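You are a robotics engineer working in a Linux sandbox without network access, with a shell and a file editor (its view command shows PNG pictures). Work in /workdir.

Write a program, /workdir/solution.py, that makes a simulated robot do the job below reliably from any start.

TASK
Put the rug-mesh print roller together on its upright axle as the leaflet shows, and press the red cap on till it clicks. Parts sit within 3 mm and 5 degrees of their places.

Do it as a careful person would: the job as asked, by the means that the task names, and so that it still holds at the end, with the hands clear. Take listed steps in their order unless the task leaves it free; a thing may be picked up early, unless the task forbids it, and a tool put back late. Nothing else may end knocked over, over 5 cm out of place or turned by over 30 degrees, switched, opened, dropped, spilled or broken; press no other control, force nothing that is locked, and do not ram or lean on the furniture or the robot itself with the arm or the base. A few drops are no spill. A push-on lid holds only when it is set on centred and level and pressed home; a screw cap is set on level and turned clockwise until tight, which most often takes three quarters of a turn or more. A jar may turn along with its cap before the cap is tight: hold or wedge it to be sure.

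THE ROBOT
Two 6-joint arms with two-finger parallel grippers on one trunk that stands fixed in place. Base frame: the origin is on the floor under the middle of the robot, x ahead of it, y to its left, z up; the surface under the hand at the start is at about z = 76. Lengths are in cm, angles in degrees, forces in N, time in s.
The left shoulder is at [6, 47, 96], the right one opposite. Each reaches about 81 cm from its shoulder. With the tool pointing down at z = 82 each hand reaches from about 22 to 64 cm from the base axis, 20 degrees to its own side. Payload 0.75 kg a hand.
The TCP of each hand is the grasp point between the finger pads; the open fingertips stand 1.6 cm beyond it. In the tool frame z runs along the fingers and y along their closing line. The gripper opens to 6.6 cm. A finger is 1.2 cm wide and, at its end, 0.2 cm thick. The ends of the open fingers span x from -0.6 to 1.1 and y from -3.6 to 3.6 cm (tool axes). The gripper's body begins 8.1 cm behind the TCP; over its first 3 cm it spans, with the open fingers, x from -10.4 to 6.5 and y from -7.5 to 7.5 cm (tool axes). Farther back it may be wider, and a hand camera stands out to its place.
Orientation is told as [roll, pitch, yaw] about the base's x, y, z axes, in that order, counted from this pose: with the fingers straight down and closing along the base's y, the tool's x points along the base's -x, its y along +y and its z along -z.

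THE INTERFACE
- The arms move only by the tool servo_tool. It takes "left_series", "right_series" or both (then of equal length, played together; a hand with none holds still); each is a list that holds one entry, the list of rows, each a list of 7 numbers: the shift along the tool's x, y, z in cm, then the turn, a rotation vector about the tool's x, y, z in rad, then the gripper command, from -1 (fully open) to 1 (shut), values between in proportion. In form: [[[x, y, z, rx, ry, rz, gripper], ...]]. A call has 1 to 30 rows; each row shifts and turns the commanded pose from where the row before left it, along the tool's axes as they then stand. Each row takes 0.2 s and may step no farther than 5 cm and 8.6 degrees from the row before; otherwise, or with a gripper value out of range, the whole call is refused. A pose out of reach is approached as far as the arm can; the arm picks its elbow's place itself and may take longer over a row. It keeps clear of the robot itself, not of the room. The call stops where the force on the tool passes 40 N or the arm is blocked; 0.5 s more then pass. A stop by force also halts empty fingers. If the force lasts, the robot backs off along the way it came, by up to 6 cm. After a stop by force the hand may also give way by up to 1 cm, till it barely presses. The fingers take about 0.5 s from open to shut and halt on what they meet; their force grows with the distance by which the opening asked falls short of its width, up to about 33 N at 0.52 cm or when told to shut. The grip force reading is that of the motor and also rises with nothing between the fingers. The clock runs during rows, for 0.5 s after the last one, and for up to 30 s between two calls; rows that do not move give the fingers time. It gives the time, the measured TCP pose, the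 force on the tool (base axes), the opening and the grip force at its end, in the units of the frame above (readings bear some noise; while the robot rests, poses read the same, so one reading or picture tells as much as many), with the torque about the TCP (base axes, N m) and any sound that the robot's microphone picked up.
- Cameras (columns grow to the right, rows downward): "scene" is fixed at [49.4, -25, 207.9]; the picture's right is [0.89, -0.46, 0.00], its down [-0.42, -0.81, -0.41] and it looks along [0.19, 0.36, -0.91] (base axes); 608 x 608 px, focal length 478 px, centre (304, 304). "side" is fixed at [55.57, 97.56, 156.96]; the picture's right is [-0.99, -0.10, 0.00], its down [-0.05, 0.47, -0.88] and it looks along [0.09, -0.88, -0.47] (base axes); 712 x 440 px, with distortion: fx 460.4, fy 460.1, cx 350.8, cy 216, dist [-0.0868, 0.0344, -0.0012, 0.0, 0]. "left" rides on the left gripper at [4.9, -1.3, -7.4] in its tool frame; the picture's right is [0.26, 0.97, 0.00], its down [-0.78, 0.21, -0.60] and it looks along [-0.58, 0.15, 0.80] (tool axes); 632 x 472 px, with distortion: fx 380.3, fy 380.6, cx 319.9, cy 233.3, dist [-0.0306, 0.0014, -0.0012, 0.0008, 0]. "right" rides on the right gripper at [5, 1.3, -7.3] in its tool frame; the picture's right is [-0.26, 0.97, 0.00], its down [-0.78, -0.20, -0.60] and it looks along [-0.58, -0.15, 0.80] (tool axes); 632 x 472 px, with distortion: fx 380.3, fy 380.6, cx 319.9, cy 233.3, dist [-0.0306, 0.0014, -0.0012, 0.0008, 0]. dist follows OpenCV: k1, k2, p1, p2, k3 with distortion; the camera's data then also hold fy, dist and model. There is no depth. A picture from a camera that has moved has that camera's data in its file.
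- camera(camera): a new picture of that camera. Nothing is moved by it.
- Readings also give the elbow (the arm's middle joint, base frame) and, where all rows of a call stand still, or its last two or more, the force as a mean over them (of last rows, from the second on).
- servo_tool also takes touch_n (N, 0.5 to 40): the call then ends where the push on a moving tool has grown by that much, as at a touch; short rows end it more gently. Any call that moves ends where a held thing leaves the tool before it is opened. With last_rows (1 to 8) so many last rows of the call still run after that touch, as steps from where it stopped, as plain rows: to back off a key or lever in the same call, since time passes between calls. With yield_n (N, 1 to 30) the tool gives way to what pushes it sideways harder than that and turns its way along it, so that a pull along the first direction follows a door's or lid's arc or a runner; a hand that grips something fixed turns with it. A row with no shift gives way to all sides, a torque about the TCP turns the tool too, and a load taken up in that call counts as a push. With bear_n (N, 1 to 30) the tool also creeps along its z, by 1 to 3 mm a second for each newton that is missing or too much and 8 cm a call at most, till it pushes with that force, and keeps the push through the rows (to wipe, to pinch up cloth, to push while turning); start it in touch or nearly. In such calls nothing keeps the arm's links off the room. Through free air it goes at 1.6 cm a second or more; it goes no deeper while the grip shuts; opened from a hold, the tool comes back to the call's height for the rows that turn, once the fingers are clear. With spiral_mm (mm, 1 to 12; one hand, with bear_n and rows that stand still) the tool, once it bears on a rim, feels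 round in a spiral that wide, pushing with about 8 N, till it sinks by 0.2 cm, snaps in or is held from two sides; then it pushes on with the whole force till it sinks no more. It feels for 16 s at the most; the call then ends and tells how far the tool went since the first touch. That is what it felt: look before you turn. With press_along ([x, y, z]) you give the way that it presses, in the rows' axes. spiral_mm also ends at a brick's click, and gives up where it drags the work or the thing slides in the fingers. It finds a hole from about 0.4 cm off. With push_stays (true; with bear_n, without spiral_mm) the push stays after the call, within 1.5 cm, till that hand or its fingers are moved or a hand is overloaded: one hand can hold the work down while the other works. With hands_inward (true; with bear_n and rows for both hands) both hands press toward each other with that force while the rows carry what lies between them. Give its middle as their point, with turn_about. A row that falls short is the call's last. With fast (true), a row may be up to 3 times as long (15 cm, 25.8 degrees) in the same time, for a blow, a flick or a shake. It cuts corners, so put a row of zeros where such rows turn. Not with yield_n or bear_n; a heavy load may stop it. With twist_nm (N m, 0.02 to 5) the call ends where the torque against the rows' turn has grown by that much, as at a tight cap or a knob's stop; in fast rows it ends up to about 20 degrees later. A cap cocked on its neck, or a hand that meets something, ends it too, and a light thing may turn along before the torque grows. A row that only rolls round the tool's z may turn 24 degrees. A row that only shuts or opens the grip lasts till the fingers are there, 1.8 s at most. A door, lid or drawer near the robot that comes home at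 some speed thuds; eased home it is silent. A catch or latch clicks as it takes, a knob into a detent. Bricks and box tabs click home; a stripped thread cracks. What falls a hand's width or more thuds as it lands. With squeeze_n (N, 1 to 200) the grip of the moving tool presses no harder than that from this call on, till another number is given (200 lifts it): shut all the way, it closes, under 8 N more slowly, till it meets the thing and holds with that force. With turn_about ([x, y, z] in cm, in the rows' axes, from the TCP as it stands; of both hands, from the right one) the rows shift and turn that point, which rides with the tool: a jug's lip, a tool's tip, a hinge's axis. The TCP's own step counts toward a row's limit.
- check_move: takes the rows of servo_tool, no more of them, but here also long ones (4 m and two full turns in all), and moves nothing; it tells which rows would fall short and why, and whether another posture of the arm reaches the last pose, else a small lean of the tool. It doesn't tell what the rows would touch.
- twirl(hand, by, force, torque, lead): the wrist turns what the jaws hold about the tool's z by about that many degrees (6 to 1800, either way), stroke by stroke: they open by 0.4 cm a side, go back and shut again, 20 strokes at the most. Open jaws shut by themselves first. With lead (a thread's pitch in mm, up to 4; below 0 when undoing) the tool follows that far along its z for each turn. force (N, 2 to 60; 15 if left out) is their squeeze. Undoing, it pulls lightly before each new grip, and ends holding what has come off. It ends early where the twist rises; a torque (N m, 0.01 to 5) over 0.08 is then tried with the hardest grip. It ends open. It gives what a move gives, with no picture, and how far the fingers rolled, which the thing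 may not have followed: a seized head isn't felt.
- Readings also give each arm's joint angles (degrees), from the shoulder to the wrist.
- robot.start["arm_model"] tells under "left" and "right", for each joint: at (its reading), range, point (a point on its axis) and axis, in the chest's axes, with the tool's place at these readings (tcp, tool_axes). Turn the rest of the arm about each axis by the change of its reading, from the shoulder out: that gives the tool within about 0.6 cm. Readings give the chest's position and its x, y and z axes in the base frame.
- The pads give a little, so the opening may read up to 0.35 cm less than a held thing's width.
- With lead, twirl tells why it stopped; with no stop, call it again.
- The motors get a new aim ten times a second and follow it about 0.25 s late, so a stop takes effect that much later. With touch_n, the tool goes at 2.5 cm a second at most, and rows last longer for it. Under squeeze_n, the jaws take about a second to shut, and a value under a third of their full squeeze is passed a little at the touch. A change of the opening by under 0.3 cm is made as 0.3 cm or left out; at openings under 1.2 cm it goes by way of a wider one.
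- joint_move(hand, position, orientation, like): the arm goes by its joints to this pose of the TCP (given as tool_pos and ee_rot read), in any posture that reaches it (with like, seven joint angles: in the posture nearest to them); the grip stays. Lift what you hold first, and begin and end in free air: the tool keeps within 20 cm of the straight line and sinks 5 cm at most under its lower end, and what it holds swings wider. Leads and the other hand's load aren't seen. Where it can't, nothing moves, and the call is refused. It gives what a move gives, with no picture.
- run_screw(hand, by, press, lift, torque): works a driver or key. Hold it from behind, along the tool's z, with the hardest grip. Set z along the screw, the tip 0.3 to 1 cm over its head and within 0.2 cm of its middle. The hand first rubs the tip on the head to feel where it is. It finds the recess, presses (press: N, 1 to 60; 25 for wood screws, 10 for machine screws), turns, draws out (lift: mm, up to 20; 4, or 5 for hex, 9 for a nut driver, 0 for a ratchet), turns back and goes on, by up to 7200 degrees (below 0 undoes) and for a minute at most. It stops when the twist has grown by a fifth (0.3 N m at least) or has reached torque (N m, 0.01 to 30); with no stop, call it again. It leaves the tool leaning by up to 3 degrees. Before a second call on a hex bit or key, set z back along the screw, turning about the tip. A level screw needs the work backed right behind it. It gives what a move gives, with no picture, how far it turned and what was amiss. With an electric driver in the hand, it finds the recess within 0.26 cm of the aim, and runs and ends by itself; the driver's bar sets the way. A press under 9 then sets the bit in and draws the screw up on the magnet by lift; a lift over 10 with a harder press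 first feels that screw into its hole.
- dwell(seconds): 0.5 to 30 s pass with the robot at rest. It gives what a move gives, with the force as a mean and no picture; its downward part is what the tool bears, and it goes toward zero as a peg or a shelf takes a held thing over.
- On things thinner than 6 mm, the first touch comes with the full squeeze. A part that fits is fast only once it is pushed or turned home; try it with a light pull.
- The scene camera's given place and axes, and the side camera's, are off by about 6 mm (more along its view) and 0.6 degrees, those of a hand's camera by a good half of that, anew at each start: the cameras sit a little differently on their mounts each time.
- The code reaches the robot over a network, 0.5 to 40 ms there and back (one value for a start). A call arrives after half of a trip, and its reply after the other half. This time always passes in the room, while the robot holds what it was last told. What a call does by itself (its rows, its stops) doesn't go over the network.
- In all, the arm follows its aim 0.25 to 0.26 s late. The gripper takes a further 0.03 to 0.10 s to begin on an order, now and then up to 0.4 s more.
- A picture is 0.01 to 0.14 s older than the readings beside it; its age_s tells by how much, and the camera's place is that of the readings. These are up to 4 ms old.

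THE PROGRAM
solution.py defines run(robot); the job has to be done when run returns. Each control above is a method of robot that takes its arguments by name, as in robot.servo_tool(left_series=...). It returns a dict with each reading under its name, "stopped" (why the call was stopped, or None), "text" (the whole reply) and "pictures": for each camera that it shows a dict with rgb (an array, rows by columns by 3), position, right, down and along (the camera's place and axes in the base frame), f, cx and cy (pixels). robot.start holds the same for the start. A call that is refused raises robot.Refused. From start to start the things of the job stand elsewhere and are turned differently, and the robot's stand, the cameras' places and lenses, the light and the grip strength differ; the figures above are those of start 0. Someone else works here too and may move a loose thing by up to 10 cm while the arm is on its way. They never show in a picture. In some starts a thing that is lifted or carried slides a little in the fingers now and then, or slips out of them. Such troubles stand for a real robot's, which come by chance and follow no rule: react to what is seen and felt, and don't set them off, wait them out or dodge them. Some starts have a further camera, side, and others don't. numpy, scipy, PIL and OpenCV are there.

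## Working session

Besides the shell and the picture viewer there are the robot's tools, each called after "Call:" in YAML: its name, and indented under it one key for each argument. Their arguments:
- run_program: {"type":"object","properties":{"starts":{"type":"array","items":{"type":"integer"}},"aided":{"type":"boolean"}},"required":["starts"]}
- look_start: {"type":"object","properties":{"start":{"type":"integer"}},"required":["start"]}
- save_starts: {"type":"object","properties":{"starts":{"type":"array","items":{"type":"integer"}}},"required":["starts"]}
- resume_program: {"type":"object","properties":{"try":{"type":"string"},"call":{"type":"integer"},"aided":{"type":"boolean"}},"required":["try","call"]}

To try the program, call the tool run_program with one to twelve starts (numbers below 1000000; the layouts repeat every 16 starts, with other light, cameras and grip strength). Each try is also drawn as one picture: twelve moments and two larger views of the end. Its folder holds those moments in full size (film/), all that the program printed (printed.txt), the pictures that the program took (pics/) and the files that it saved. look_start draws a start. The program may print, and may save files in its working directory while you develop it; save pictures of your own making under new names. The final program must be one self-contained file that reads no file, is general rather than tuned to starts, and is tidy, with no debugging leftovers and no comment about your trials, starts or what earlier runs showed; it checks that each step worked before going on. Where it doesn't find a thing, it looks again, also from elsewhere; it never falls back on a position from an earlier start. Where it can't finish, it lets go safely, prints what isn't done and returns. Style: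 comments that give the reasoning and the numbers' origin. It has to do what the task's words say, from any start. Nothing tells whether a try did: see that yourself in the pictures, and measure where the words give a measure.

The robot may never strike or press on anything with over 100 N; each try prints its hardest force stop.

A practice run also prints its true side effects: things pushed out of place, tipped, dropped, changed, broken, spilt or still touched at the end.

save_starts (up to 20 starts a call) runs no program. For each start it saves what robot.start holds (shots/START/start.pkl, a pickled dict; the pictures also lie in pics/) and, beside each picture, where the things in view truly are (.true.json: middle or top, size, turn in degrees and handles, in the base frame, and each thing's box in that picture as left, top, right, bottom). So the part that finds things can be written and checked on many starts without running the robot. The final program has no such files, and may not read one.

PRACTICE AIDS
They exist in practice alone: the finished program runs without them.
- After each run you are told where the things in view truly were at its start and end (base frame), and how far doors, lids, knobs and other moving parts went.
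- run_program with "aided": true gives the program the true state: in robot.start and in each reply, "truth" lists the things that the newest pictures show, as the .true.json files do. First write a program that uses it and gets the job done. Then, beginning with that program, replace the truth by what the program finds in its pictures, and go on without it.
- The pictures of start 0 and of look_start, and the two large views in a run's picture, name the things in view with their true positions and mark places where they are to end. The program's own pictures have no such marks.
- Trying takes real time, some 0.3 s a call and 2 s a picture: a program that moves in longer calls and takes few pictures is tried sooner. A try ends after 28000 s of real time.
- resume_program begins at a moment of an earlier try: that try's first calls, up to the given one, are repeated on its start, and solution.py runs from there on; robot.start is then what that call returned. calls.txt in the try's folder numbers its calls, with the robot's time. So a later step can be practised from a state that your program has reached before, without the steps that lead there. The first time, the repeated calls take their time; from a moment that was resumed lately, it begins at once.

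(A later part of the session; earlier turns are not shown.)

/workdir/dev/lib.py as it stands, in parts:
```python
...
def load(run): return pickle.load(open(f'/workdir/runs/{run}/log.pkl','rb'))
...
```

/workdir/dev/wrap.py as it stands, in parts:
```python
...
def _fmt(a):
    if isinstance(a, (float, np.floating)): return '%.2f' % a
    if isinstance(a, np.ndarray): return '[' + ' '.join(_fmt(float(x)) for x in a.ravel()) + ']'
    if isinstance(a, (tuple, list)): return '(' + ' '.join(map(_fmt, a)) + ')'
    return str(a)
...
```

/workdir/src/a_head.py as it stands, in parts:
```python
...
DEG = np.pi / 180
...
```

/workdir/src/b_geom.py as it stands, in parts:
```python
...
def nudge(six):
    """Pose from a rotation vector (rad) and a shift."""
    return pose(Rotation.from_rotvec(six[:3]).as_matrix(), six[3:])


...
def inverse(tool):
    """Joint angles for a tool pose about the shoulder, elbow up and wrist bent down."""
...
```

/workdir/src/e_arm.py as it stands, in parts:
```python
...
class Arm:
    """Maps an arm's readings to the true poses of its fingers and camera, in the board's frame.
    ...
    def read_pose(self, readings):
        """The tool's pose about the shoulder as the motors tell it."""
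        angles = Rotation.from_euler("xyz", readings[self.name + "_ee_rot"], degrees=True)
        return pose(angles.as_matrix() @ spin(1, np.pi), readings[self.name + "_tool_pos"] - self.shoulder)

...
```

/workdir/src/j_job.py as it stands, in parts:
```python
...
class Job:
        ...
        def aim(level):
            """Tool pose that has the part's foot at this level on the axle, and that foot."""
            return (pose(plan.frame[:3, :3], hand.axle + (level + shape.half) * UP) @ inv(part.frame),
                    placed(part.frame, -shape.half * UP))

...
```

View /workdir/runs/007_start3/film.png

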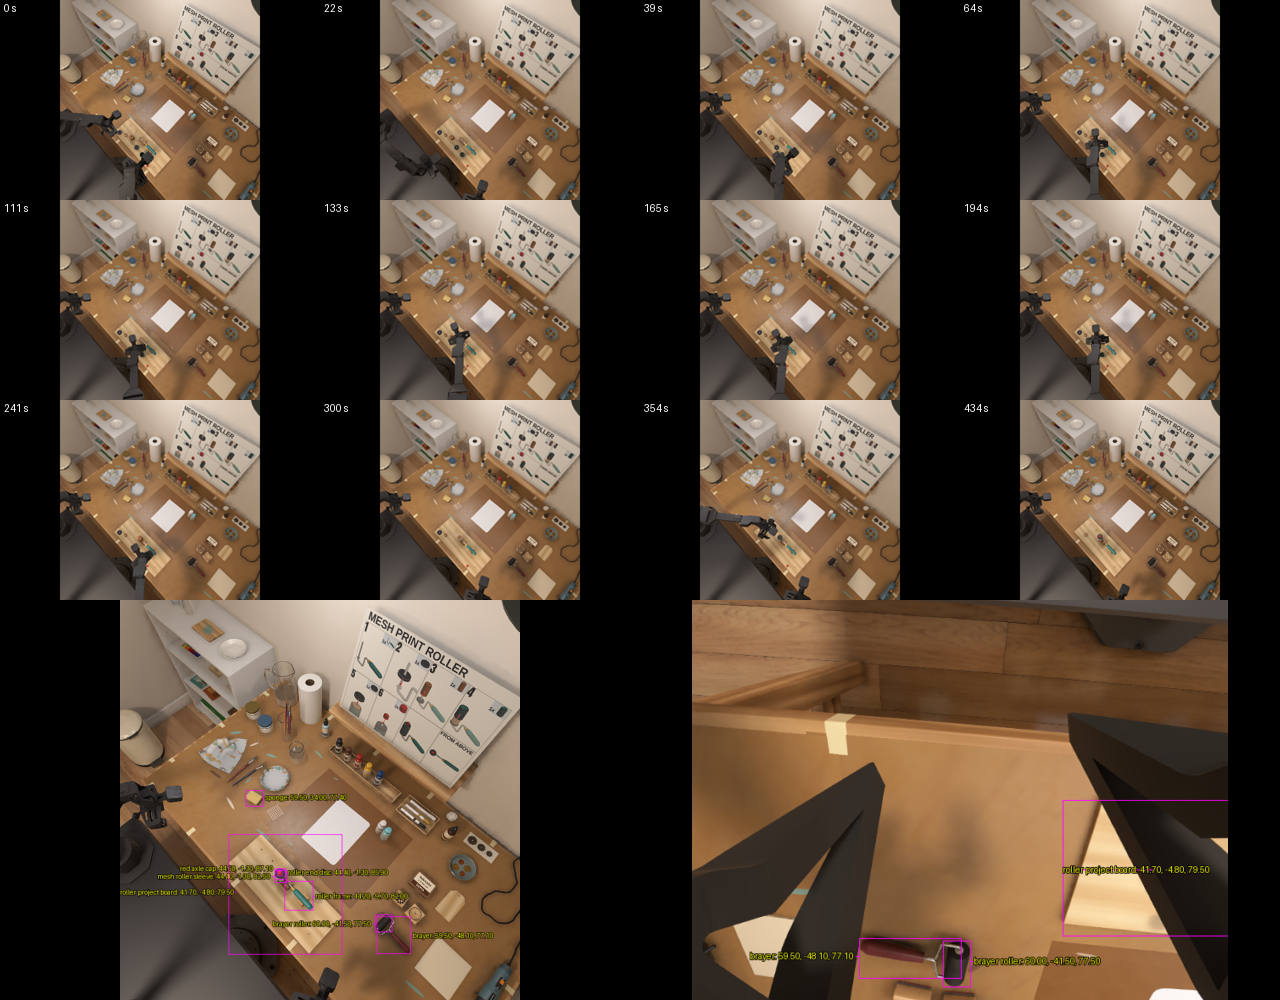

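```bash
cd /workdir; ls -la --time-style=full-iso runs/006_start*/log.pkl | awk '{print $7,$9}'; cat > dev/steps.py <<'E'
exec(open('/workdir/dev/lib.py').read())
L=load(sys.argv[1]); a,b=int(sys.argv[2]),int(sys.argv[3])
SHO={h:Arm(h,L['start']) for h in('left','right')}
prev=None
for n,t,k in L['notes']:
    if t=='step' and a<=n<=b:
        name,kw,r=L['calls'][n-1]; h='left' if 'left_series' in kw else 'right'
        q=inverse(SHO[h].read_pose(r)); q0=inverse(SHO[h].read_pose([c for c in L['calls'][:n-1] if c[0]!='camera'][-1][2]))
        print(n,'t%.1f'%r['time_s'],'miss',_fmt(k['missing']),'want',_fmt((k['want']-q0)/DEG),'went',_fmt((q-q0)/DEG),'lag',_fmt(k['lag'][:,:3]/DEG),'F',r[h+'_contact_force'])
E
python dev/steps.py 007_start3 62 116
```

```text
12:41:31.497241367 runs/006_start1/log.pkl
12:41:35.685241567 runs/006_start10/log.pkl
12:41:58.893242677 runs/006_start12/log.pkl
12:42:47.713245011 runs/006_start13/log.pkl
12:42:02.161242833 runs/006_start14/log.pkl
12:42:08.617243142 runs/006_start15/log.pkl
12:41:30.689241328 runs/006_start2/log.pkl
12:42:40.969244688 runs/006_start4/log.pkl
12:41:35.073241538 runs/006_start5/log.pkl
12:42:46.677244961 runs/006_start7/log.pkl
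12:42:02.793242863 runs/006_start8/log.pkl
66 t110.0 miss [0.01 0.05 0.28] want [0.06 -0.34 -0.10 0.00 0.00 0.00] went [0.01 -0.00 -0.14 0.12 -0.04 -0.17] lag [-0.24 -0.94 -0.45 0.25 0.57 0.23] F [-0.8, -0.8, -4.8]
68 t111.0 miss [0.07 0.09 0.29] want [0.08 1.41 0.40 0.00 -1.92 0.00] went [0.08 1.68 0.49 0.05 -2.00 -0.10] lag [-0.24 -0.94 -0.45 0.33 0.43 0.18] F [1.8, 1.7, 3.7]
69 t112.0 miss [0.10 0.12 0.17] want [0.06 1.24 0.10 0.00 -1.62 0.00] went [0.01 1.39 0.06 0.22 -1.24 -0.07] lag [-0.24 -0.94 -0.45 0.33 0.35 0.20] F [-0.6, -1.0, 3.8]
70 t112.9 miss [-0.08 0.01 0.09] want [0.03 0.44 0.09 0.00 -1.02 0.00] went [0.03 0.62 -0.07 -0.39 -1.01 0.43] lag [-0.24 -0.94 -0.45 0.33 0.26 0.20] F [-0.4, -1.9, 4.7]
71 t113.8 miss [-0.04 -0.05 0.07] want [0.07 -0.18 0.15 0.00 0.00 0.00] went [0.01 -0.02 0.03 0.30 -0.07 -0.35] lag [-0.24 -0.94 -0.45 0.33 0.26 0.20] F [5.2, 5.7, -4.8]
72 t114.7 miss [0.05 -0.04 0.09] want [0.00 -0.17 0.18 0.00 0.00 0.00] went [0.07 -0.03 0.08 -0.02 0.05 -0.01] lag [-0.24 -0.94 -0.45 0.39 0.26 0.40] F [6.4, 7.6, -4.5]
73 t115.6 miss [0.09 0.03 0.08] want [-0.07 -0.13 0.06 0.00 0.00 0.00] went [-0.00 -0.05 0.02 -0.04 0.24 0.22] lag [-0.24 -0.94 -0.45 0.39 0.26 0.40] F [3.8, 5.8, -5.6]
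74 t116.5 miss [-0.13 -0.13 -0.16] want [-0.06 -0.02 -0.10 0.00 0.00 0.00] went [-0.09 -0.05 -0.37 -0.03 0.01 -0.03] lag [-0.26 -0.94 -0.32 0.39 0.26 0.40] F [-0.7, 1.2, -5.1]
76 t120.2 miss [-0.00 -0.00 0.14] want [-0.06 -1.17 -0.13 0.00 1.30 0.00] went [0.01 -0.97 -0.23 -0.27 1.28 0.30] lag [-0.26 -1.19 -0.27 0.39 0.26 0.40] F [-0.7, -0.1, -6.0]
77 t121.1 miss [-0.04 -0.05 -0.06] want [-0.06 -1.34 -0.10 0.00 1.34 0.00] went [-0.01 -1.31 -0.30 -0.29 1.50 0.42] lag [-0.26 -1.33 -0.17 0.39 0.26 0.40] F [0.4, 0.2, -6.8]
78 t122.0 miss [0.01 0.06 -0.03] want [-0.04 -1.13 -0.06 0.00 1.20 0.00] went [-0.08 -1.21 -0.02 -0.00 1.35 -0.00] lag [-0.30 -1.36 -0.17 0.39 0.26 0.40] F [0.0, 0.3, -5.5]
82 t126.2 miss [-0.01 -0.16 -0.04] want [0.18 -0.21 0.34 0.00 0.00 0.00] went [0.29 -0.06 0.00 -0.05 0.03 -0.34] lag [-0.30 -1.36 -0.17 0.33 0.26 0.40] F [7.7, 8.2, -1.7]
83 t127.4 miss [-0.05 0.09 0.14] want [-0.10 -0.15 0.31 0.00 0.00 0.00] went [-0.24 0.01 0.27 0.17 0.13 -0.36] lag [-0.22 -1.36 -0.17 0.33 0.26 0.59] F [7.8, 9.4, -1.2]
84 t128.3 miss [-0.08 -0.07 0.07] want [0.12 -0.41 0.56 0.00 -0.70 0.00] went [0.14 -0.10 0.12 -0.14 -0.55 0.20] lag [-0.22 -1.67 -0.17 0.32 0.26 0.90] F [12.8, 13.0, -1.4]
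85 t129.2 miss [0.04 0.08 -0.01] want [0.01 -0.24 0.29 0.00 0.00 0.00] went [-0.02 -0.48 0.69 0.03 -0.21 -0.06] lag [-0.22 -1.71 -0.17 0.32 0.26 0.85] F [12.9, 12.0, -0.3]
87 t130.2 miss [0.12 0.16 0.29] want [0.04 0.47 0.52 0.00 -0.98 0.00] went [0.07 0.36 1.23 -0.09 -1.34 0.05] lag [-0.22 -1.71 -0.17 0.31 0.32 0.50] F [2.0, 1.9, 3.7]
88 t131.2 miss [0.19 0.14 0.45] want [0.02 0.86 -0.75 0.00 0.00 0.00] went [0.09 1.07 -0.40 -0.08 0.06 0.11] lag [-0.22 -1.71 -0.35 0.28 0.25 0.50] F [-10.4, -11.5, -0.8]
89 t132.2 miss [0.06 -0.09 -0.45] want [-0.05 -0.19 -0.41 0.00 0.00 0.00] went [-0.03 -0.59 -0.50 0.27 0.23 -0.20] lag [-0.22 -1.51 -0.39 0.28 0.25 0.50] F [4.9, 5.5, -4.0]
90 t133.1 miss [0.15 0.04 0.09] want [-0.07 0.12 0.68 0.00 -0.90 0.00] went [0.03 -0.00 1.04 -0.06 -0.99 0.18] lag [-0.22 -1.51 -0.39 0.28 0.25 0.32] F [-2.5, -3.4, 1.3]
91 t134.0 miss [-0.05 0.01 0.18] want [-0.08 0.09 -0.28 0.00 0.00 0.00] went [-0.06 0.49 -0.74 -0.23 0.38 0.11] lag [-0.22 -1.51 -0.16 0.28 0.11 0.32] F [-10.2, -11.3, -1.2]
92 t134.9 miss [-0.03 -0.06 0.01] want [0.04 -0.25 0.12 0.00 0.00 0.00] went [-0.00 -0.19 0.06 0.22 -0.11 -0.02] lag [-0.22 -1.54 -0.16 0.28 0.11 0.35] F [7.5, 7.2, -3.2]
93 t135.9 miss [-0.07 -0.05 -0.15] want [-0.02 -0.10 0.16 0.00 0.00 0.00] went [-0.10 -0.15 0.01 0.22 0.02 -0.38] lag [-0.19 -1.53 -0.16 0.28 0.11 0.35] F [6.0, 7.6, -1.7]
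94 t136.8 miss [-0.09 -0.05 -0.10] want [0.01 0.06 0.15 0.00 0.00 0.00] went [0.02 0.03 0.05 -0.10 -0.13 0.06] lag [-0.19 -1.53 -0.16 0.28 0.11 0.35] F [3.2, 1.5, 4.7]
95 t137.7 miss [-0.00 0.13 -0.04] want [0.03 -0.02 0.20 0.00 0.00 0.00] went [-0.00 -0.03 0.07 -0.22 0.44 0.21] lag [-0.19 -1.53 -0.16 0.28 0.11 0.56] F [-1.8, -2.1, -4.2]
96 t138.6 miss [-0.25 -0.18 -0.16] want [0.09 0.19 -0.25 0.00 0.00 0.00] went [0.06 0.05 -0.11 -0.00 -0.97 -0.02] lag [-0.19 -1.53 -0.23 0.31 0.11 0.56] F [-4.2, -5.4, 2.7]
98 t139.7 miss [0.06 0.00 0.19] want [-0.02 0.55 -0.70 0.00 0.85 0.00] went [0.02 0.97 -1.22 -0.06 1.48 -0.10] lag [-0.19 -1.53 -0.23 0.31 0.11 0.56] F [-11.2, -10.5, -1.3]
99 t140.6 miss [-0.06 -0.14 0.03] want [0.00 -0.40 0.89 0.00 -1.04 0.00] went [-0.04 0.00 0.25 0.25 -0.71 -0.03] lag [-0.19 -1.53 -0.23 0.31 0.11 0.56] F [11.9, 13.6, -1.1]
100 t141.5 miss [0.03 0.03 -0.02] want [-0.01 -0.36 1.04 0.00 -0.73 0.00] went [-0.01 -0.76 1.82 0.08 -1.52 -0.04] lag [-0.19 -1.53 -0.23 0.31 0.11 0.56] F [12.4, 12.7, -1.8]
101 t142.4 miss [-0.03 0.06 0.06] want [0.01 0.28 -0.08 0.00 0.00 0.00] went [0.03 0.36 -0.16 -0.26 0.13 0.23] lag [-0.19 -1.53 -0.23 0.31 0.11 0.56] F [-10.0, -10.8, -1.1]
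102 t143.3 miss [0.05 -0.02 -0.06] want [0.07 0.18 -0.03 0.00 0.00 0.00] went [-0.01 0.11 0.02 0.41 0.05 -0.17] lag [-0.19 -1.53 -0.23 0.31 0.11 0.56] F [-8.8, -9.3, -0.1]
103 t144.2 miss [-0.03 0.02 0.03] want [-0.04 0.30 -0.05 0.00 0.00 0.00] went [-0.03 0.35 -0.10 -0.13 0.03 0.00] lag [-0.19 -1.53 -0.23 0.31 0.11 0.56] F [-9.2, -10.4, 0.1]
104 t145.2 miss [-0.02 0.05 0.07] want [0.08 -0.25 0.91 0.00 -1.03 0.00] went [0.09 -0.00 0.49 -0.24 -0.50 0.15] lag [-0.19 -1.53 -0.23 0.31 0.11 0.56] F [12.2, 11.8, -1.5]
106 t146.2 miss [0.14 -0.03 0.21] want [-0.15 0.30 1.09 0.80 -1.62 -1.14] went [-0.02 0.19 1.76 0.85 -2.34 -1.02] lag [-0.19 -1.53 -0.23 0.31 0.11 0.56] F [0.6, 2.3, 3.1]
107 t147.1 miss [0.17 0.10 0.14] want [-0.11 0.79 -0.41 0.00 0.00 0.00] went [-0.06 0.70 -0.03 0.04 0.01 -0.10] lag [-0.19 -1.53 -0.23 0.31 0.11 0.56] F [-10.4, -9.4, 0.2]
108 t148.0 miss [0.10 0.04 0.25] want [0.01 0.52 0.40 0.00 -1.40 0.00] went [0.03 0.75 0.41 0.09 -1.29 -0.12] lag [-0.19 -1.53 -0.23 0.31 0.11 0.56] F [1.4, 1.1, 3.5]
109 t148.9 miss [0.01 0.01 -0.07] want [0.02 0.36 0.44 0.00 -1.14 0.00] went [0.04 0.38 0.23 -0.10 -0.81 -0.18] lag [-0.19 -1.53 -0.23 0.31 0.11 0.56] F [1.4, 2.0, 3.1]
110 t149.9 miss [0.10 0.03 0.12] want [0.08 0.59 0.61 0.00 -1.34 -0.74] went [0.05 0.40 1.27 0.38 -1.96 -1.19] lag [-0.19 -1.53 -0.23 0.31 0.11 0.56] F [-0.6, -2.5, 3.5]
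111 t150.8 miss [0.14 0.11 0.13] want [-0.04 0.96 -0.58 0.00 0.00 0.00] went [0.03 0.88 -0.22 -0.12 -0.06 0.09] lag [-0.19 -1.53 -0.23 0.31 0.11 0.56] F [-7.7, -8.7, 1.0]
112 t151.7 miss [0.05 0.09 0.25] want [0.04 0.61 0.24 0.00 -1.28 0.00] went [0.04 0.84 0.23 -0.09 -1.18 0.03] lag [-0.19 -1.53 -0.23 0.31 0.11 0.56] F [1.3, 1.7, 3.6]
113 t152.6 miss [0.09 -0.10 0.07] want [-0.18 0.47 0.32 0.96 -1.05 0.00] went [-0.09 0.63 0.14 1.10 -0.93 -0.13] lag [-0.19 -1.53 -0.23 0.31 0.11 0.56] F [0.5, 1.2, 3.5]
114 t153.5 miss [0.06 -0.02 0.09] want [-0.06 0.55 0.41 0.00 -1.05 0.00] went [0.04 0.51 0.71 -0.10 -1.47 0.29] lag [-0.19 -1.53 -0.23 0.31 0.11 0.56] F [1.5, 1.9, 3.4]
115 t154.4 miss [0.00 0.03 0.01] want [-0.03 0.94 -0.50 0.00 0.00 -1.17] went [-0.12 1.08 -0.83 0.18 0.51 -1.30] lag [-0.19 -1.53 -0.23 0.31 0.11 0.56] F [-9.9, -9.6, 2.5]
```

```bash
cd /workdir; python dev/steps.py 007_start3 272 292;  python dev/steps.py 007_start3 325 345
```

```text
272 t331.5 miss [-0.09 0.10 -0.02] want [0.02 0.35 0.61 0.00 -0.81 0.00] went [-0.00 0.66 0.03 0.09 -0.59 0.03] lag [-0.22 -0.64 -0.47 0.33 0.36 0.11] F [0.4, -0.8, 3.1]
273 t332.4 miss [-0.02 -0.00 -0.19] want [0.02 -0.07 1.46 0.00 -1.33 0.00] went [0.01 -0.09 1.11 0.10 -0.92 0.02] lag [-0.22 -0.64 -0.47 0.33 0.36 0.58] F [4.9, -6.3, 1.3]
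274 t333.3 miss [-0.19 0.25 -0.01] want [-0.02 0.20 -0.03 0.00 0.00 0.00] went [0.03 0.35 -0.16 -0.14 -0.80 0.15] lag [-0.22 -0.64 -0.41 0.33 0.28 0.58] F [-4.5, 6.7, 1.1]
275 t334.2 miss [0.14 -0.08 0.53] want [0.00 -0.52 0.89 0.00 0.00 0.00] went [-0.09 -0.01 0.78 0.13 0.33 -0.14] lag [-0.22 -0.64 -0.41 0.33 0.28 0.63] F [9.3, -10.5, 0.6]
276 t335.2 miss [0.04 0.13 0.09] want [0.05 -0.36 -0.21 0.00 0.00 0.00] went [-0.01 -0.41 0.15 -0.13 -0.64 0.12] lag [-0.22 -0.87 -0.41 0.33 0.28 0.63] F [2.9, -5.6, -3.4]
277 t336.1 miss [0.05 -0.01 0.08] want [0.10 0.08 -0.43 0.00 0.71 0.00] went [0.01 0.05 -0.21 0.21 0.57 -0.07] lag [-0.22 -0.87 -0.70 0.33 0.28 0.63] F [-3.5, 3.9, -0.6]
278 t337.0 miss [0.03 -0.01 -0.14] want [0.03 -0.03 -0.07 0.00 0.00 0.00] went [0.04 -0.07 -0.31 -0.10 0.37 0.01] lag [-0.22 -0.85 -0.73 0.33 0.28 0.63] F [-0.9, -0.2, -3.9]
279 t338.1 miss [-0.17 0.05 -0.22] want [0.01 0.20 -0.12 0.00 0.00 0.00] went [0.17 0.06 -0.16 -0.21 -0.30 0.06] lag [-0.22 -0.85 -0.72 0.32 0.28 0.63] F [-7.7, 8.2, -0.2]
280 t339.0 miss [0.02 -0.24 0.45] want [-0.09 0.01 0.32 0.00 0.00 0.00] went [-0.00 0.36 0.35 0.10 0.39 -0.03] lag [-0.22 -0.85 -0.72 0.32 0.18 0.62] F [1.4, -0.9, 2.2]
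281 t339.9 miss [-0.08 0.11 -0.07] want [-0.13 -0.18 -0.40 0.00 0.00 0.00] went [-0.11 0.05 -0.93 -0.07 0.19 -0.06] lag [-0.28 -0.85 -0.45 0.32 0.18 0.62] F [-1.4, 2.6, -4.0]
283 t341.0 miss [-0.09 0.22 -0.26] want [0.00 0.24 -0.03 0.00 0.00 0.00] went [-0.11 0.07 -0.04 0.17 -0.53 0.08] lag [-0.28 -0.85 -0.45 0.32 0.18 0.62] F [-2.9, 5.0, 1.5]
284 t341.9 miss [0.19 -0.15 0.35] want [0.06 0.17 0.50 0.00 0.00 0.00] went [0.03 0.36 0.65 -0.06 0.38 0.16] lag [-0.28 -0.85 -0.45 0.32 0.18 0.62] F [-1.0, 0.4, 2.9]
285 t342.8 miss [0.02 -0.11 0.49] want [0.06 -0.24 0.44 0.00 -1.04 0.00] went [0.18 -0.03 0.94 -0.22 -1.52 0.12] lag [-0.28 -0.85 -0.45 0.32 0.18 0.62] F [9.3, -15.0, -1.4]
286 t343.7 miss [0.01 -0.07 0.17] want [-0.05 -0.17 -0.09 0.00 0.00 0.00] went [-0.02 0.09 -0.34 0.04 0.36 -0.12] lag [-0.28 -0.85 -0.45 0.32 0.18 0.62] F [-0.4, 1.0, -5.0]
287 t344.6 miss [0.05 -0.04 0.21] want [-0.03 -0.17 0.55 0.00 -0.72 0.00] went [-0.01 -0.27 1.15 -0.08 -1.28 -0.02] lag [-0.28 -0.85 -0.45 0.32 0.18 0.62] F [11.9, -13.9, -1.6]
288 t345.6 miss [-0.04 0.06 -0.05] want [0.01 0.11 -0.12 0.00 0.00 0.00] went [-0.09 0.01 0.03 0.32 -0.34 -0.07] lag [-0.28 -0.85 -0.45 0.32 0.18 0.62] F [2.9, -2.8, 2.4]
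290 t346.6 miss [0.08 -0.04 -0.12] want [-0.00 0.91 -0.98 0.00 0.94 0.00] went [-0.07 0.83 -1.13 0.10 1.40 -0.06] lag [-0.28 -0.85 -0.45 0.32 0.18 0.62] F [-9.8, 13.3, -0.8]
291 t347.5 miss [0.05 0.04 0.07] want [0.05 0.24 0.77 0.00 -1.26 0.00] went [0.09 0.23 0.94 -0.34 -1.48 0.20] lag [-0.28 -0.85 -0.45 0.32 0.18 0.62] F [-3.6, 2.5, 4.9]
328 t402.4 miss [-0.14 -0.14 0.07] want [-0.41 0.77 -0.17 1.22 0.00 0.00] went [-0.48 1.23 -0.89 1.36 0.06 0.01] lag [-0.26 -0.87 0.06 0.19 0.04 0.64] F [-4.1, -4.4, 0.7]
329 t403.3 miss [-0.05 -0.09 0.15] want [0.05 -0.52 2.14 0.00 -1.48 0.00] went [0.02 0.18 1.09 0.15 -0.90 0.06] lag [-0.26 -0.87 0.06 0.19 0.04 1.16] F [10.5, 11.2, 2.0]
330 t404.2 miss [0.03 0.10 0.55] want [-0.02 -0.36 0.40 0.00 0.00 0.00] went [-0.01 -0.09 0.89 -0.13 -0.37 0.00] lag [-0.26 -1.36 0.06 0.19 0.04 1.18] F [14.4, 16.8, 0.6]
331 t405.1 miss [-0.20 -0.19 -0.33] want [0.04 -0.50 -0.07 0.00 0.00 0.00] went [-0.02 -0.04 -1.55 0.06 0.66 -0.01] lag [-0.26 -1.36 0.80 0.19 0.04 1.18] F [-1.8, -2.6, -4.9]
332 t406.1 miss [-0.18 -0.18 -0.18] want [0.03 -0.58 1.71 0.00 -0.87 0.00] went [0.04 -0.60 1.47 -0.07 -1.26 0.08] lag [-0.26 -1.83 0.80 0.19 0.04 1.48] F [16.3, 17.3, 0.4]
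333 t407.0 miss [0.08 -0.02 -0.09] want [0.02 -0.21 0.70 0.00 0.00 0.00] went [-0.02 -0.37 0.83 0.30 0.01 -0.16] lag [-0.26 -1.98 0.80 0.19 0.04 1.57] F [9.2, 11.2, -1.0]
334 t407.9 miss [0.07 0.01 0.60] want [-0.07 0.17 -0.14 0.00 0.00 0.00] went [0.02 0.87 -0.36 -0.11 0.12 0.06] lag [-0.26 -1.98 0.91 0.19 -0.31 1.57] F [-13.6, -15.5, -2.2]
335 t408.8 miss [-0.08 0.05 0.27] want [-0.05 -0.63 0.09 0.00 0.00 0.00] went [-0.15 -0.36 0.08 0.03 -0.14 0.03] lag [-0.25 -2.12 0.91 0.19 -0.31 1.57] F [15.4, 17.9, 0.6]
336 t409.7 miss [0.02 0.05 -0.03] want [0.09 -0.36 0.17 0.00 0.00 0.00] went [0.13 -0.78 0.91 -0.18 -0.52 0.13] lag [-0.25 -1.97 0.91 0.17 -0.31 1.20] F [15.5, 17.3, -0.4]
337 t410.6 miss [0.21 0.25 0.13] want [0.02 0.66 -1.22 0.00 0.93 -0.74] went [0.00 0.44 -0.60 0.03 1.21 -0.51] lag [-0.25 -1.97 0.56 0.17 -0.20 1.20] F [-8.7, -10.0, -1.2]
339 t411.6 miss [-0.06 0.06 0.08] want [0.41 0.42 -0.39 -1.15 0.00 0.00] went [0.30 0.57 -0.53 -1.07 0.12 -0.10] lag [-0.25 -1.97 0.56 0.17 -0.20 1.20] F [-12.6, -15.5, -1.1]
340 t412.6 miss [0.05 -0.04 0.06] want [0.08 0.35 -0.38 0.00 0.00 0.00] went [0.14 0.51 -0.59 0.02 0.18 -0.06] lag [-0.25 -1.97 0.56 0.17 -0.20 1.20] F [-12.2, -15.0, -0.5]
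341 t413.5 miss [0.09 -0.01 0.22] want [-0.07 0.37 -0.38 0.00 0.00 0.00] went [0.03 0.42 -0.07 -0.08 -0.24 -0.06] lag [-0.25 -1.97 0.56 0.17 -0.20 1.20] F [-12.4, -13.5, -0.6]
342 t414.4 miss [-0.08 0.03 0.01] want [-0.08 0.24 -0.42 0.00 0.00 0.00] went [-0.16 0.60 -1.10 0.00 0.50 -0.04] lag [-0.25 -1.97 0.56 0.17 -0.20 1.20] F [-15.2, -15.1, -2.7]
343 t415.3 miss [-0.19 -0.05 -0.25] want [0.07 -0.20 0.82 0.00 -0.97 0.00] went [0.03 0.00 -0.04 -0.18 -0.55 0.03] lag [-0.25 -1.97 0.56 0.17 -0.20 1.20] F [10.3, 10.2, 0.1]
```

```bash
cd /workdir; cat > dev/track.py <<'E'
exec(open('/workdir/dev/lib.py').read())
def track(L):
    A={h:Arm(h,L['start']) for h in('left','right')}; aim={h:A[h].read_pose(L['start']) for h in A}; out=[]
    last={h:L['start'] for h in A}
    for n,(name,kw,r) in enumerate(L['calls']):
        if name!='servo_tool': continue
        for h in A:
            if h+'_series' in kw:
                a0=aim[h]; path=[]
                for row in kw[h+'_series'][0]:
                    aim[h]=aim[h]@nudge(np.r_[row[3:6],row[:3]]); path.append(inverse(aim[h]))
                out.append(dict(n=n+1,h=h,a0=inverse(a0),a=inverse(aim[h]),path=np.array(path),q0=inverse(A[h].read_pose(last[h])),q=inverse(A[h].read_pose(r)),r=r,kw=kw,aim=aim[h],read=A[h].read_pose(r)))
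                last[h]=r
    return out
if __name__=='__main__' and len(sys.argv)>3:
    L=load(sys.argv[1]); a,b=int(sys.argv[2]),int(sys.argv[3])
    for e in track(L):
        if a<=e['n']<=b: print(e['n'],len(e['path']),'daim',_fmt((e['a']-e['a0'])/DEG),'went',_fmt((e['q']-e['q0'])/DEG),'lag',_fmt((e['a']-e['q'])/DEG),'dpos',_fmt((e['aim']-e['read'])[:3,3]))
E
python dev/track.py 007_start3 79 104; python dev/track.py 007_start3 272 288
```

```text
80 5 daim [-0.09 -8.07 -5.20 -1.80 13.31 2.17] went [-0.09 -8.21 -4.72 -1.40 12.87 1.64] lag [-0.34 -1.25 -0.69 0.10 0.15 0.04] dpos [0.47 0.14 1.59]
81 5 daim [-5.49 13.83 -21.69 6.36 10.46 -17.70] went [-5.72 12.76 -22.51 6.27 11.01 -17.15] lag [-0.11 -0.19 0.12 0.19 -0.39 -0.52] dpos [0.12 0.03 0.17]
82 2 daim [0.67 -1.39 0.62 0.00 0.00 -0.00] went [0.29 -0.06 0.00 -0.05 0.03 -0.34] lag [0.27 -1.51 0.74 0.25 -0.43 -0.18] dpos [-0.31 0.16 1.17]
83 2 daim [-0.67 -0.15 0.31 0.00 0.00 -0.00] went [-0.24 0.01 0.27 0.17 0.13 -0.36] lag [-0.15 -1.67 0.78 0.08 -0.55 0.18] dpos [0.09 -0.12 1.31]
84 2 daim [0.60 -0.41 0.56 0.00 -0.70 -0.00] went [0.14 -0.10 0.12 -0.14 -0.55 0.20] lag [0.30 -1.98 1.21 0.22 -0.71 -0.02] dpos [-0.37 0.11 1.38]
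85 2 daim [0.01 -0.24 0.29 0.00 0.00 -0.00] went [-0.02 -0.48 0.69 0.03 -0.21 -0.06] lag [0.33 -1.75 0.81 0.18 -0.50 0.05] dpos [-0.34 0.19 1.36]
87 2 daim [0.04 2.49 0.56 0.00 -0.98 0.00] went [0.07 0.36 1.23 -0.09 -1.34 0.05] lag [0.30 0.38 0.15 0.27 -0.14 -0.00] dpos [-0.33 0.21 -0.46]
88 2 daim [0.03 0.86 -1.07 0.00 0.00 -0.00] went [0.09 1.07 -0.40 -0.08 0.06 0.11] lag [0.24 0.17 -0.52 0.35 -0.20 -0.11] dpos [-0.07 0.44 0.19]
89 2 daim [-0.51 -2.07 -0.41 -0.00 0.00 0.00] went [-0.03 -0.59 -0.50 0.27 0.23 -0.20] lag [-0.24 -1.31 -0.43 0.08 -0.42 0.08] dpos [0.47 0.16 1.70]
90 2 daim [-0.07 1.68 1.62 0.00 -0.90 -0.00] went [0.03 -0.00 1.04 -0.06 -0.99 0.18] lag [-0.33 0.37 0.14 0.14 -0.33 -0.09] dpos [0.25 -0.20 -0.43]
91 2 daim [-0.08 0.09 -0.81 0.00 0.00 -0.00] went [-0.06 0.49 -0.74 -0.23 0.38 0.11] lag [-0.35 -0.03 0.07 0.37 -0.71 -0.21] dpos [0.36 -0.03 0.09]
92 2 daim [0.67 -1.73 0.37 0.00 0.00 -0.00] went [-0.00 -0.19 0.06 0.22 -0.11 -0.02] lag [0.32 -1.57 0.38 0.15 -0.60 -0.19] dpos [-0.16 0.35 1.47]
93 2 daim [-0.57 -0.10 0.16 0.00 -0.00 -0.00] went [-0.10 -0.15 0.01 0.22 0.02 -0.38] lag [-0.15 -1.53 0.53 -0.07 -0.62 0.19] dpos [0.21 -0.06 1.32]
94 2 daim [0.44 1.69 0.15 0.00 0.00 0.00] went [0.02 0.03 0.05 -0.10 -0.13 0.06] lag [0.27 0.14 0.63 0.03 -0.49 0.13] dpos [-0.30 0.07 -0.48]
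95 2 daim [0.04 -1.69 0.20 0.00 0.00 -0.00] went [-0.00 -0.03 0.07 -0.22 0.44 0.21] lag [0.31 -1.52 0.77 0.25 -0.93 -0.08] dpos [-0.21 0.30 1.21]
96 2 daim [0.09 1.82 -1.18 0.00 0.00 -0.00] went [0.06 0.05 -0.11 -0.00 -0.97 -0.02] lag [0.34 0.24 -0.30 0.25 0.04 -0.06] dpos [-0.25 0.35 -0.05]
98 2 daim [-0.54 0.55 -0.70 0.00 0.85 -0.00] went [0.02 0.97 -1.22 -0.06 1.48 -0.10] lag [-0.23 -0.18 0.21 0.32 -0.59 0.04] dpos [0.21 -0.02 0.14]
99 2 daim [0.00 -1.75 1.24 0.00 -1.04 0.00] went [-0.04 0.00 0.25 0.25 -0.71 -0.03] lag [-0.19 -1.93 1.21 0.06 -0.91 0.07] dpos [0.13 -0.18 1.36]
100 2 daim [-0.01 -0.36 1.04 0.00 -0.73 -0.00] went [-0.01 -0.76 1.82 0.08 -1.52 -0.04] lag [-0.19 -1.53 0.42 -0.02 -0.13 0.10] dpos [0.16 -0.13 1.33]
101 2 daim [0.01 1.92 -0.74 0.00 0.00 -0.00] went [0.03 0.36 -0.16 -0.26 0.13 0.23] lag [-0.20 0.03 -0.15 0.24 -0.26 -0.13] dpos [0.23 0.02 0.11]
102 2 daim [0.58 0.25 -0.11 0.00 0.00 0.00] went [-0.01 0.11 0.02 0.41 0.05 -0.17] lag [0.38 0.18 -0.28 -0.17 -0.31 0.04] dpos [-0.12 0.37 0.02]
103 2 daim [-0.61 0.30 -0.05 0.00 0.00 -0.00] went [-0.03 0.35 -0.10 -0.13 0.03 0.00] lag [-0.19 0.13 -0.23 -0.04 -0.33 0.04] dpos [0.30 0.00 0.05]
104 2 daim [0.58 -1.91 1.70 0.00 -1.03 -0.00] went [0.09 -0.00 0.49 -0.24 -0.50 0.15] lag [0.30 -1.78 0.98 0.20 -0.86 -0.11] dpos [-0.24 0.24 1.34]
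272 2 daim [0.47 0.63 0.85 0.00 -0.81 0.00] went [-0.00 0.66 0.03 0.09 -0.59 0.03] lag [0.36 0.20 0.70 -0.14 -0.54 0.24] dpos [0.18 0.31 -0.60]
273 2 daim [0.02 -0.92 1.46 0.00 -1.33 0.00] went [0.01 -0.09 1.11 0.10 -0.92 0.02] lag [0.37 -0.63 1.05 -0.24 -0.94 0.22] dpos [0.22 0.24 0.12]
274 2 daim [-0.61 1.19 -1.56 -0.00 0.00 -0.00] went [0.03 0.35 -0.16 -0.14 -0.80 0.15] lag [-0.27 0.20 -0.35 -0.10 -0.14 0.07] dpos [-0.15 -0.33 0.02]
275 2 daim [0.00 -1.36 1.82 -0.00 0.00 0.00] went [-0.09 -0.01 0.78 0.13 0.33 -0.14] lag [-0.17 -1.15 0.69 -0.24 -0.47 0.21] dpos [-0.20 -0.16 0.84]
276 2 daim [0.56 -0.36 -1.31 0.00 0.00 -0.00] went [-0.01 -0.41 0.15 -0.13 -0.64 0.12] lag [0.40 -1.10 -0.77 -0.11 0.17 0.09] dpos [0.54 -0.05 1.65]
277 2 daim [0.10 1.46 -0.43 0.00 0.71 -0.00] went [0.01 0.05 -0.21 0.21 0.57 -0.07] lag [0.48 0.32 -0.99 -0.32 0.31 0.16] dpos [0.49 0.05 0.24]
278 2 daim [0.03 -1.21 -0.07 -0.00 0.00 -0.00] went [0.04 -0.07 -0.31 -0.10 0.37 0.01] lag [0.47 -0.83 -0.75 -0.22 -0.06 0.15] dpos [0.59 -0.05 1.37]
279 2 daim [0.01 1.32 -0.12 -0.00 0.00 0.00] went [0.17 0.06 -0.16 -0.21 -0.30 0.06] lag [0.31 0.43 -0.72 -0.01 0.24 0.09] dpos [0.36 0.07 -0.03]
280 2 daim [-0.62 0.01 1.67 -0.00 -0.00 -0.00] went [-0.00 0.36 0.35 0.10 0.39 -0.03] lag [-0.31 0.07 0.61 -0.11 -0.15 0.12] dpos [-0.42 -0.06 -0.44]
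281 2 daim [-0.13 -1.10 -1.73 0.00 -0.00 -0.00] went [-0.11 0.05 -0.93 -0.07 0.19 -0.06] lag [-0.33 -1.08 -0.19 -0.03 -0.33 0.18] dpos [-0.11 -0.47 1.32]
283 2 daim [0.00 1.50 -0.30 -0.00 0.00 -0.00] went [-0.11 0.07 -0.04 0.17 -0.53 0.08] lag [-0.22 0.34 -0.44 -0.21 0.20 0.10] dpos [-0.19 -0.24 -0.12]
284 2 daim [0.60 0.17 1.56 -0.00 -0.00 0.00] went [0.03 0.36 0.65 -0.06 0.38 0.16] lag [0.36 0.16 0.47 -0.15 -0.18 -0.06] dpos [0.16 0.34 -0.44]
285 2 daim [0.06 -1.24 0.59 -0.00 -1.42 -0.00] went [0.18 -0.03 0.94 -0.22 -1.52 0.12] lag [0.24 -1.05 0.11 0.07 -0.08 -0.18] dpos [0.29 0.08 1.07]
286 2 daim [-0.56 -0.17 -0.66 0.00 0.00 0.00] went [-0.02 0.09 -0.34 0.04 0.36 -0.12] lag [-0.30 -1.31 -0.21 0.04 -0.44 -0.06] dpos [-0.01 -0.51 1.59]
287 2 daim [-0.03 -0.17 1.38 -0.00 -0.85 0.00] went [-0.01 -0.27 1.15 -0.08 -1.28 -0.02] lag [-0.32 -1.21 0.02 0.11 -0.00 -0.04] dpos [-0.15 -0.31 1.28]
288 2 daim [0.01 1.49 -0.59 -0.00 -0.00 0.00] went [-0.09 0.01 0.03 0.32 -0.34 -0.07] lag [-0.22 0.27 -0.60 -0.20 0.33 0.03] dpos [-0.16 -0.27 0.05]
```

```bash
cd /workdir; cat > /tmp/a.py <<'E'
import sys; sys.argv=sys.argv[:1]
exec(open('/workdir/dev/track.py').read())
L=load('007_start3'); T=track(L)
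for i,e in enumerate(T):
    if abs(e['a']-e['a0']).max()<1e-7: print(e['n'],len(e['path']),'went',_fmt((e['q']-e['q0'])/DEG),'lag',_fmt((e['a']-e['q'])/DEG),_fmt((e['read']-T[i-1]['read'])[:3,3]),'%.1f'%(e['r']['time_s']-L['calls'][e['n']-2][2]['time_s']))
print(L['calls'][96][2]['text'])
print(L['calls'][95][2]['text'])
E
python /tmp/a.py; cat dev/exp2.py
```

```text
5 1 went [0.03 0.05 -0.18 -0.07 0.05 0.02] lag [-0.06 0.08 0.09 -0.20 -0.31 -0.18] [0.03 -0.04 0.05] 0.7
8 1 went [0.01 -0.01 0.06 0.00 -0.05 0.01] lag [0.29 0.31 0.20 0.10 0.07 0.25] [0.00 0.01 -0.02] 0.7
11 1 went [0.03 -0.05 0.06 -0.09 -0.06 0.05] lag [0.01 -0.83 0.22 0.30 -0.00 -0.13] [-0.01 0.00 0.01] 0.7
14 1 went [0.00 -0.05 0.03 -0.00 0.02 0.00] lag [-0.31 -0.98 0.48 0.06 -0.08 -0.20] [-0.01 0.02 0.02] 0.7
17 1 went [-0.00 0.02 -0.04 -0.00 0.02 0.00] lag [-0.02 0.28 -0.54 -0.57 -0.16 -0.22] [0.00 -0.01 0.00] 0.7
20 1 went [-0.01 -0.02 0.01 0.00 0.00 -0.01] lag [-0.08 -1.20 0.69 -0.08 -0.57 0.22] [-0.01 0.00 0.01] 0.7
23 1 went [0.01 0.01 -0.02 -0.00 0.01 0.01] lag [-0.20 0.15 -0.13 -0.05 -0.15 -0.33] [0.01 0.00 0.00] 0.7
26 1 went [-0.01 -0.01 0.03 0.05 -0.01 -0.13] lag [0.13 -1.27 0.56 -0.10 -0.52 0.54] [0.00 0.01 0.00] 0.7
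30 1 went [0.00 -0.00 -0.02 -0.00 0.02 0.00] lag [0.14 0.42 -0.25 0.23 -0.19 0.44] [0.00 0.00 0.01] 0.7
33 1 went [-0.01 0.01 -0.04 -0.00 0.03 -0.01] lag [-0.13 -0.03 0.23 -0.04 -0.31 -0.39] [0.01 0.00 0.01] 0.7
36 1 went [-0.01 -0.02 0.05 0.00 -0.02 -0.01] lag [-0.16 -0.76 0.31 -0.17 0.07 -0.10] [-0.01 -0.01 -0.01] 0.7
39 1 went [0.00 -0.03 0.03 -0.00 -0.00 0.00] lag [0.49 -0.47 0.40 -0.22 -0.12 0.48] [-0.01 -0.01 0.00] 0.7
42 1 went [0.02 0.00 -0.04 0.01 0.04 -0.00] lag [0.43 0.15 -0.98 0.46 0.37 -0.01] [-0.01 0.01 0.02] 0.7
45 1 went [-0.02 -0.01 -0.02 0.10 -0.03 -0.07] lag [0.08 -0.04 -0.08 0.11 -0.46 -0.39] [0.00 0.02 0.02] 0.8
48 1 went [0.00 0.00 0.00 0.00 0.00 0.00] lag [-0.32 -1.55 0.80 0.43 -0.40 -0.65] [0.00 0.00 0.00] 0.7
51 1 went [0.01 -0.01 0.02 -0.01 -0.01 0.01] lag [0.19 -1.20 0.46 -0.20 -0.24 0.39] [-0.01 0.00 0.00] 0.7
55 1 went [-0.00 -0.03 0.05 0.01 -0.03 -0.11] lag [0.35 -1.24 0.77 0.37 -0.38 -0.22] [-0.01 -0.01 0.00] 0.7
60 1 went [0.02 0.16 -0.09 -0.05 0.15 0.04] lag [-0.25 0.48 -0.07 0.32 0.13 -0.37] [-0.02 -0.02 -0.10] 0.7
def run(robot):
    A={h:Arm(robot,h) for h in SH}
    A['right'].move([30,-36,103],ori(25,0))
    h='left'; a=A[h]; k=Kin(robot.start,h)
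    P=np.array([42,10,95.]); R=ori(radial(h,P),25)
    a.move(P,R)
    q0=k.ik(P,R,a.r[h+'_joint angles'])
    def goq(qs,tag,wait=0):
        rows=[]
        for q in qs: rows+=a.rows(*k.fk(q),step=4.5,turn=8)
        a.play(rows+a.still(wait)); LOG[-1].update(tag=tag,qc=q.copy())
    for j,st in ((0,.05),(3,.1),(1,.12),(5,.1)):
        q=q0.copy()
        for s in [1]*16+[-1]*28+[1]*12:
            q[j]+=s*st; goq([q],'ramp%d'%j)
    rng=np.random.default_rng(0)
    amp=np.array([.35,1.1,0,.8,.5,.5,.5])
    for t in range(12):
        q=q0+rng.normal(0,1,7)*[1,1,0,1,1,1,1]; goq([q],'away')
        qs=[]
        for i,f in enumerate(np.linspace(1.5,.3,12)): qs+=[q0+amp*f*(-1)**i]*2
        goq(qs+[q0],'dither')
    for t in range(12):
        q=q0+rng.normal(0,1,7)*[1,1,0,1,1,1,1]; goq([q],'away')
        qs=[]
        for i,f in enumerate(np.linspace(2,.3,24)): qs+=[q0+amp*f*(-1)**i]
        goq(qs+[q0],'dither2')
    for t in range(8):
        a.move(P+[0,0,3]); 
        for i in range(10):
            a.move(a.p-[0,0,.5],wait=0); LOG[-1]['tag']='down'
    dump(robot)Traceback (most recent call last):
  File "/tmp/a.py", line 5, in <module>
    if abs(e['a']-e['a0']).max()<1e-7: print(e['n'],len(e['path']),'went',_fmt((e['q']-e['q0'])/DEG),'lag',_fmt((e['a']-e['q'])/DEG),_fmt((e['read']-T[i-1]['read'])[:3,3]),'%.1f'%(e['r']['time_s']-L['calls'][e['n']-2][2]['time_s']))
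                                                                                                                                                                                                     ~~~~~~~~~~~~~~~~~~~~~~~^^^^^^^^^^
KeyError: 'time_s'
```

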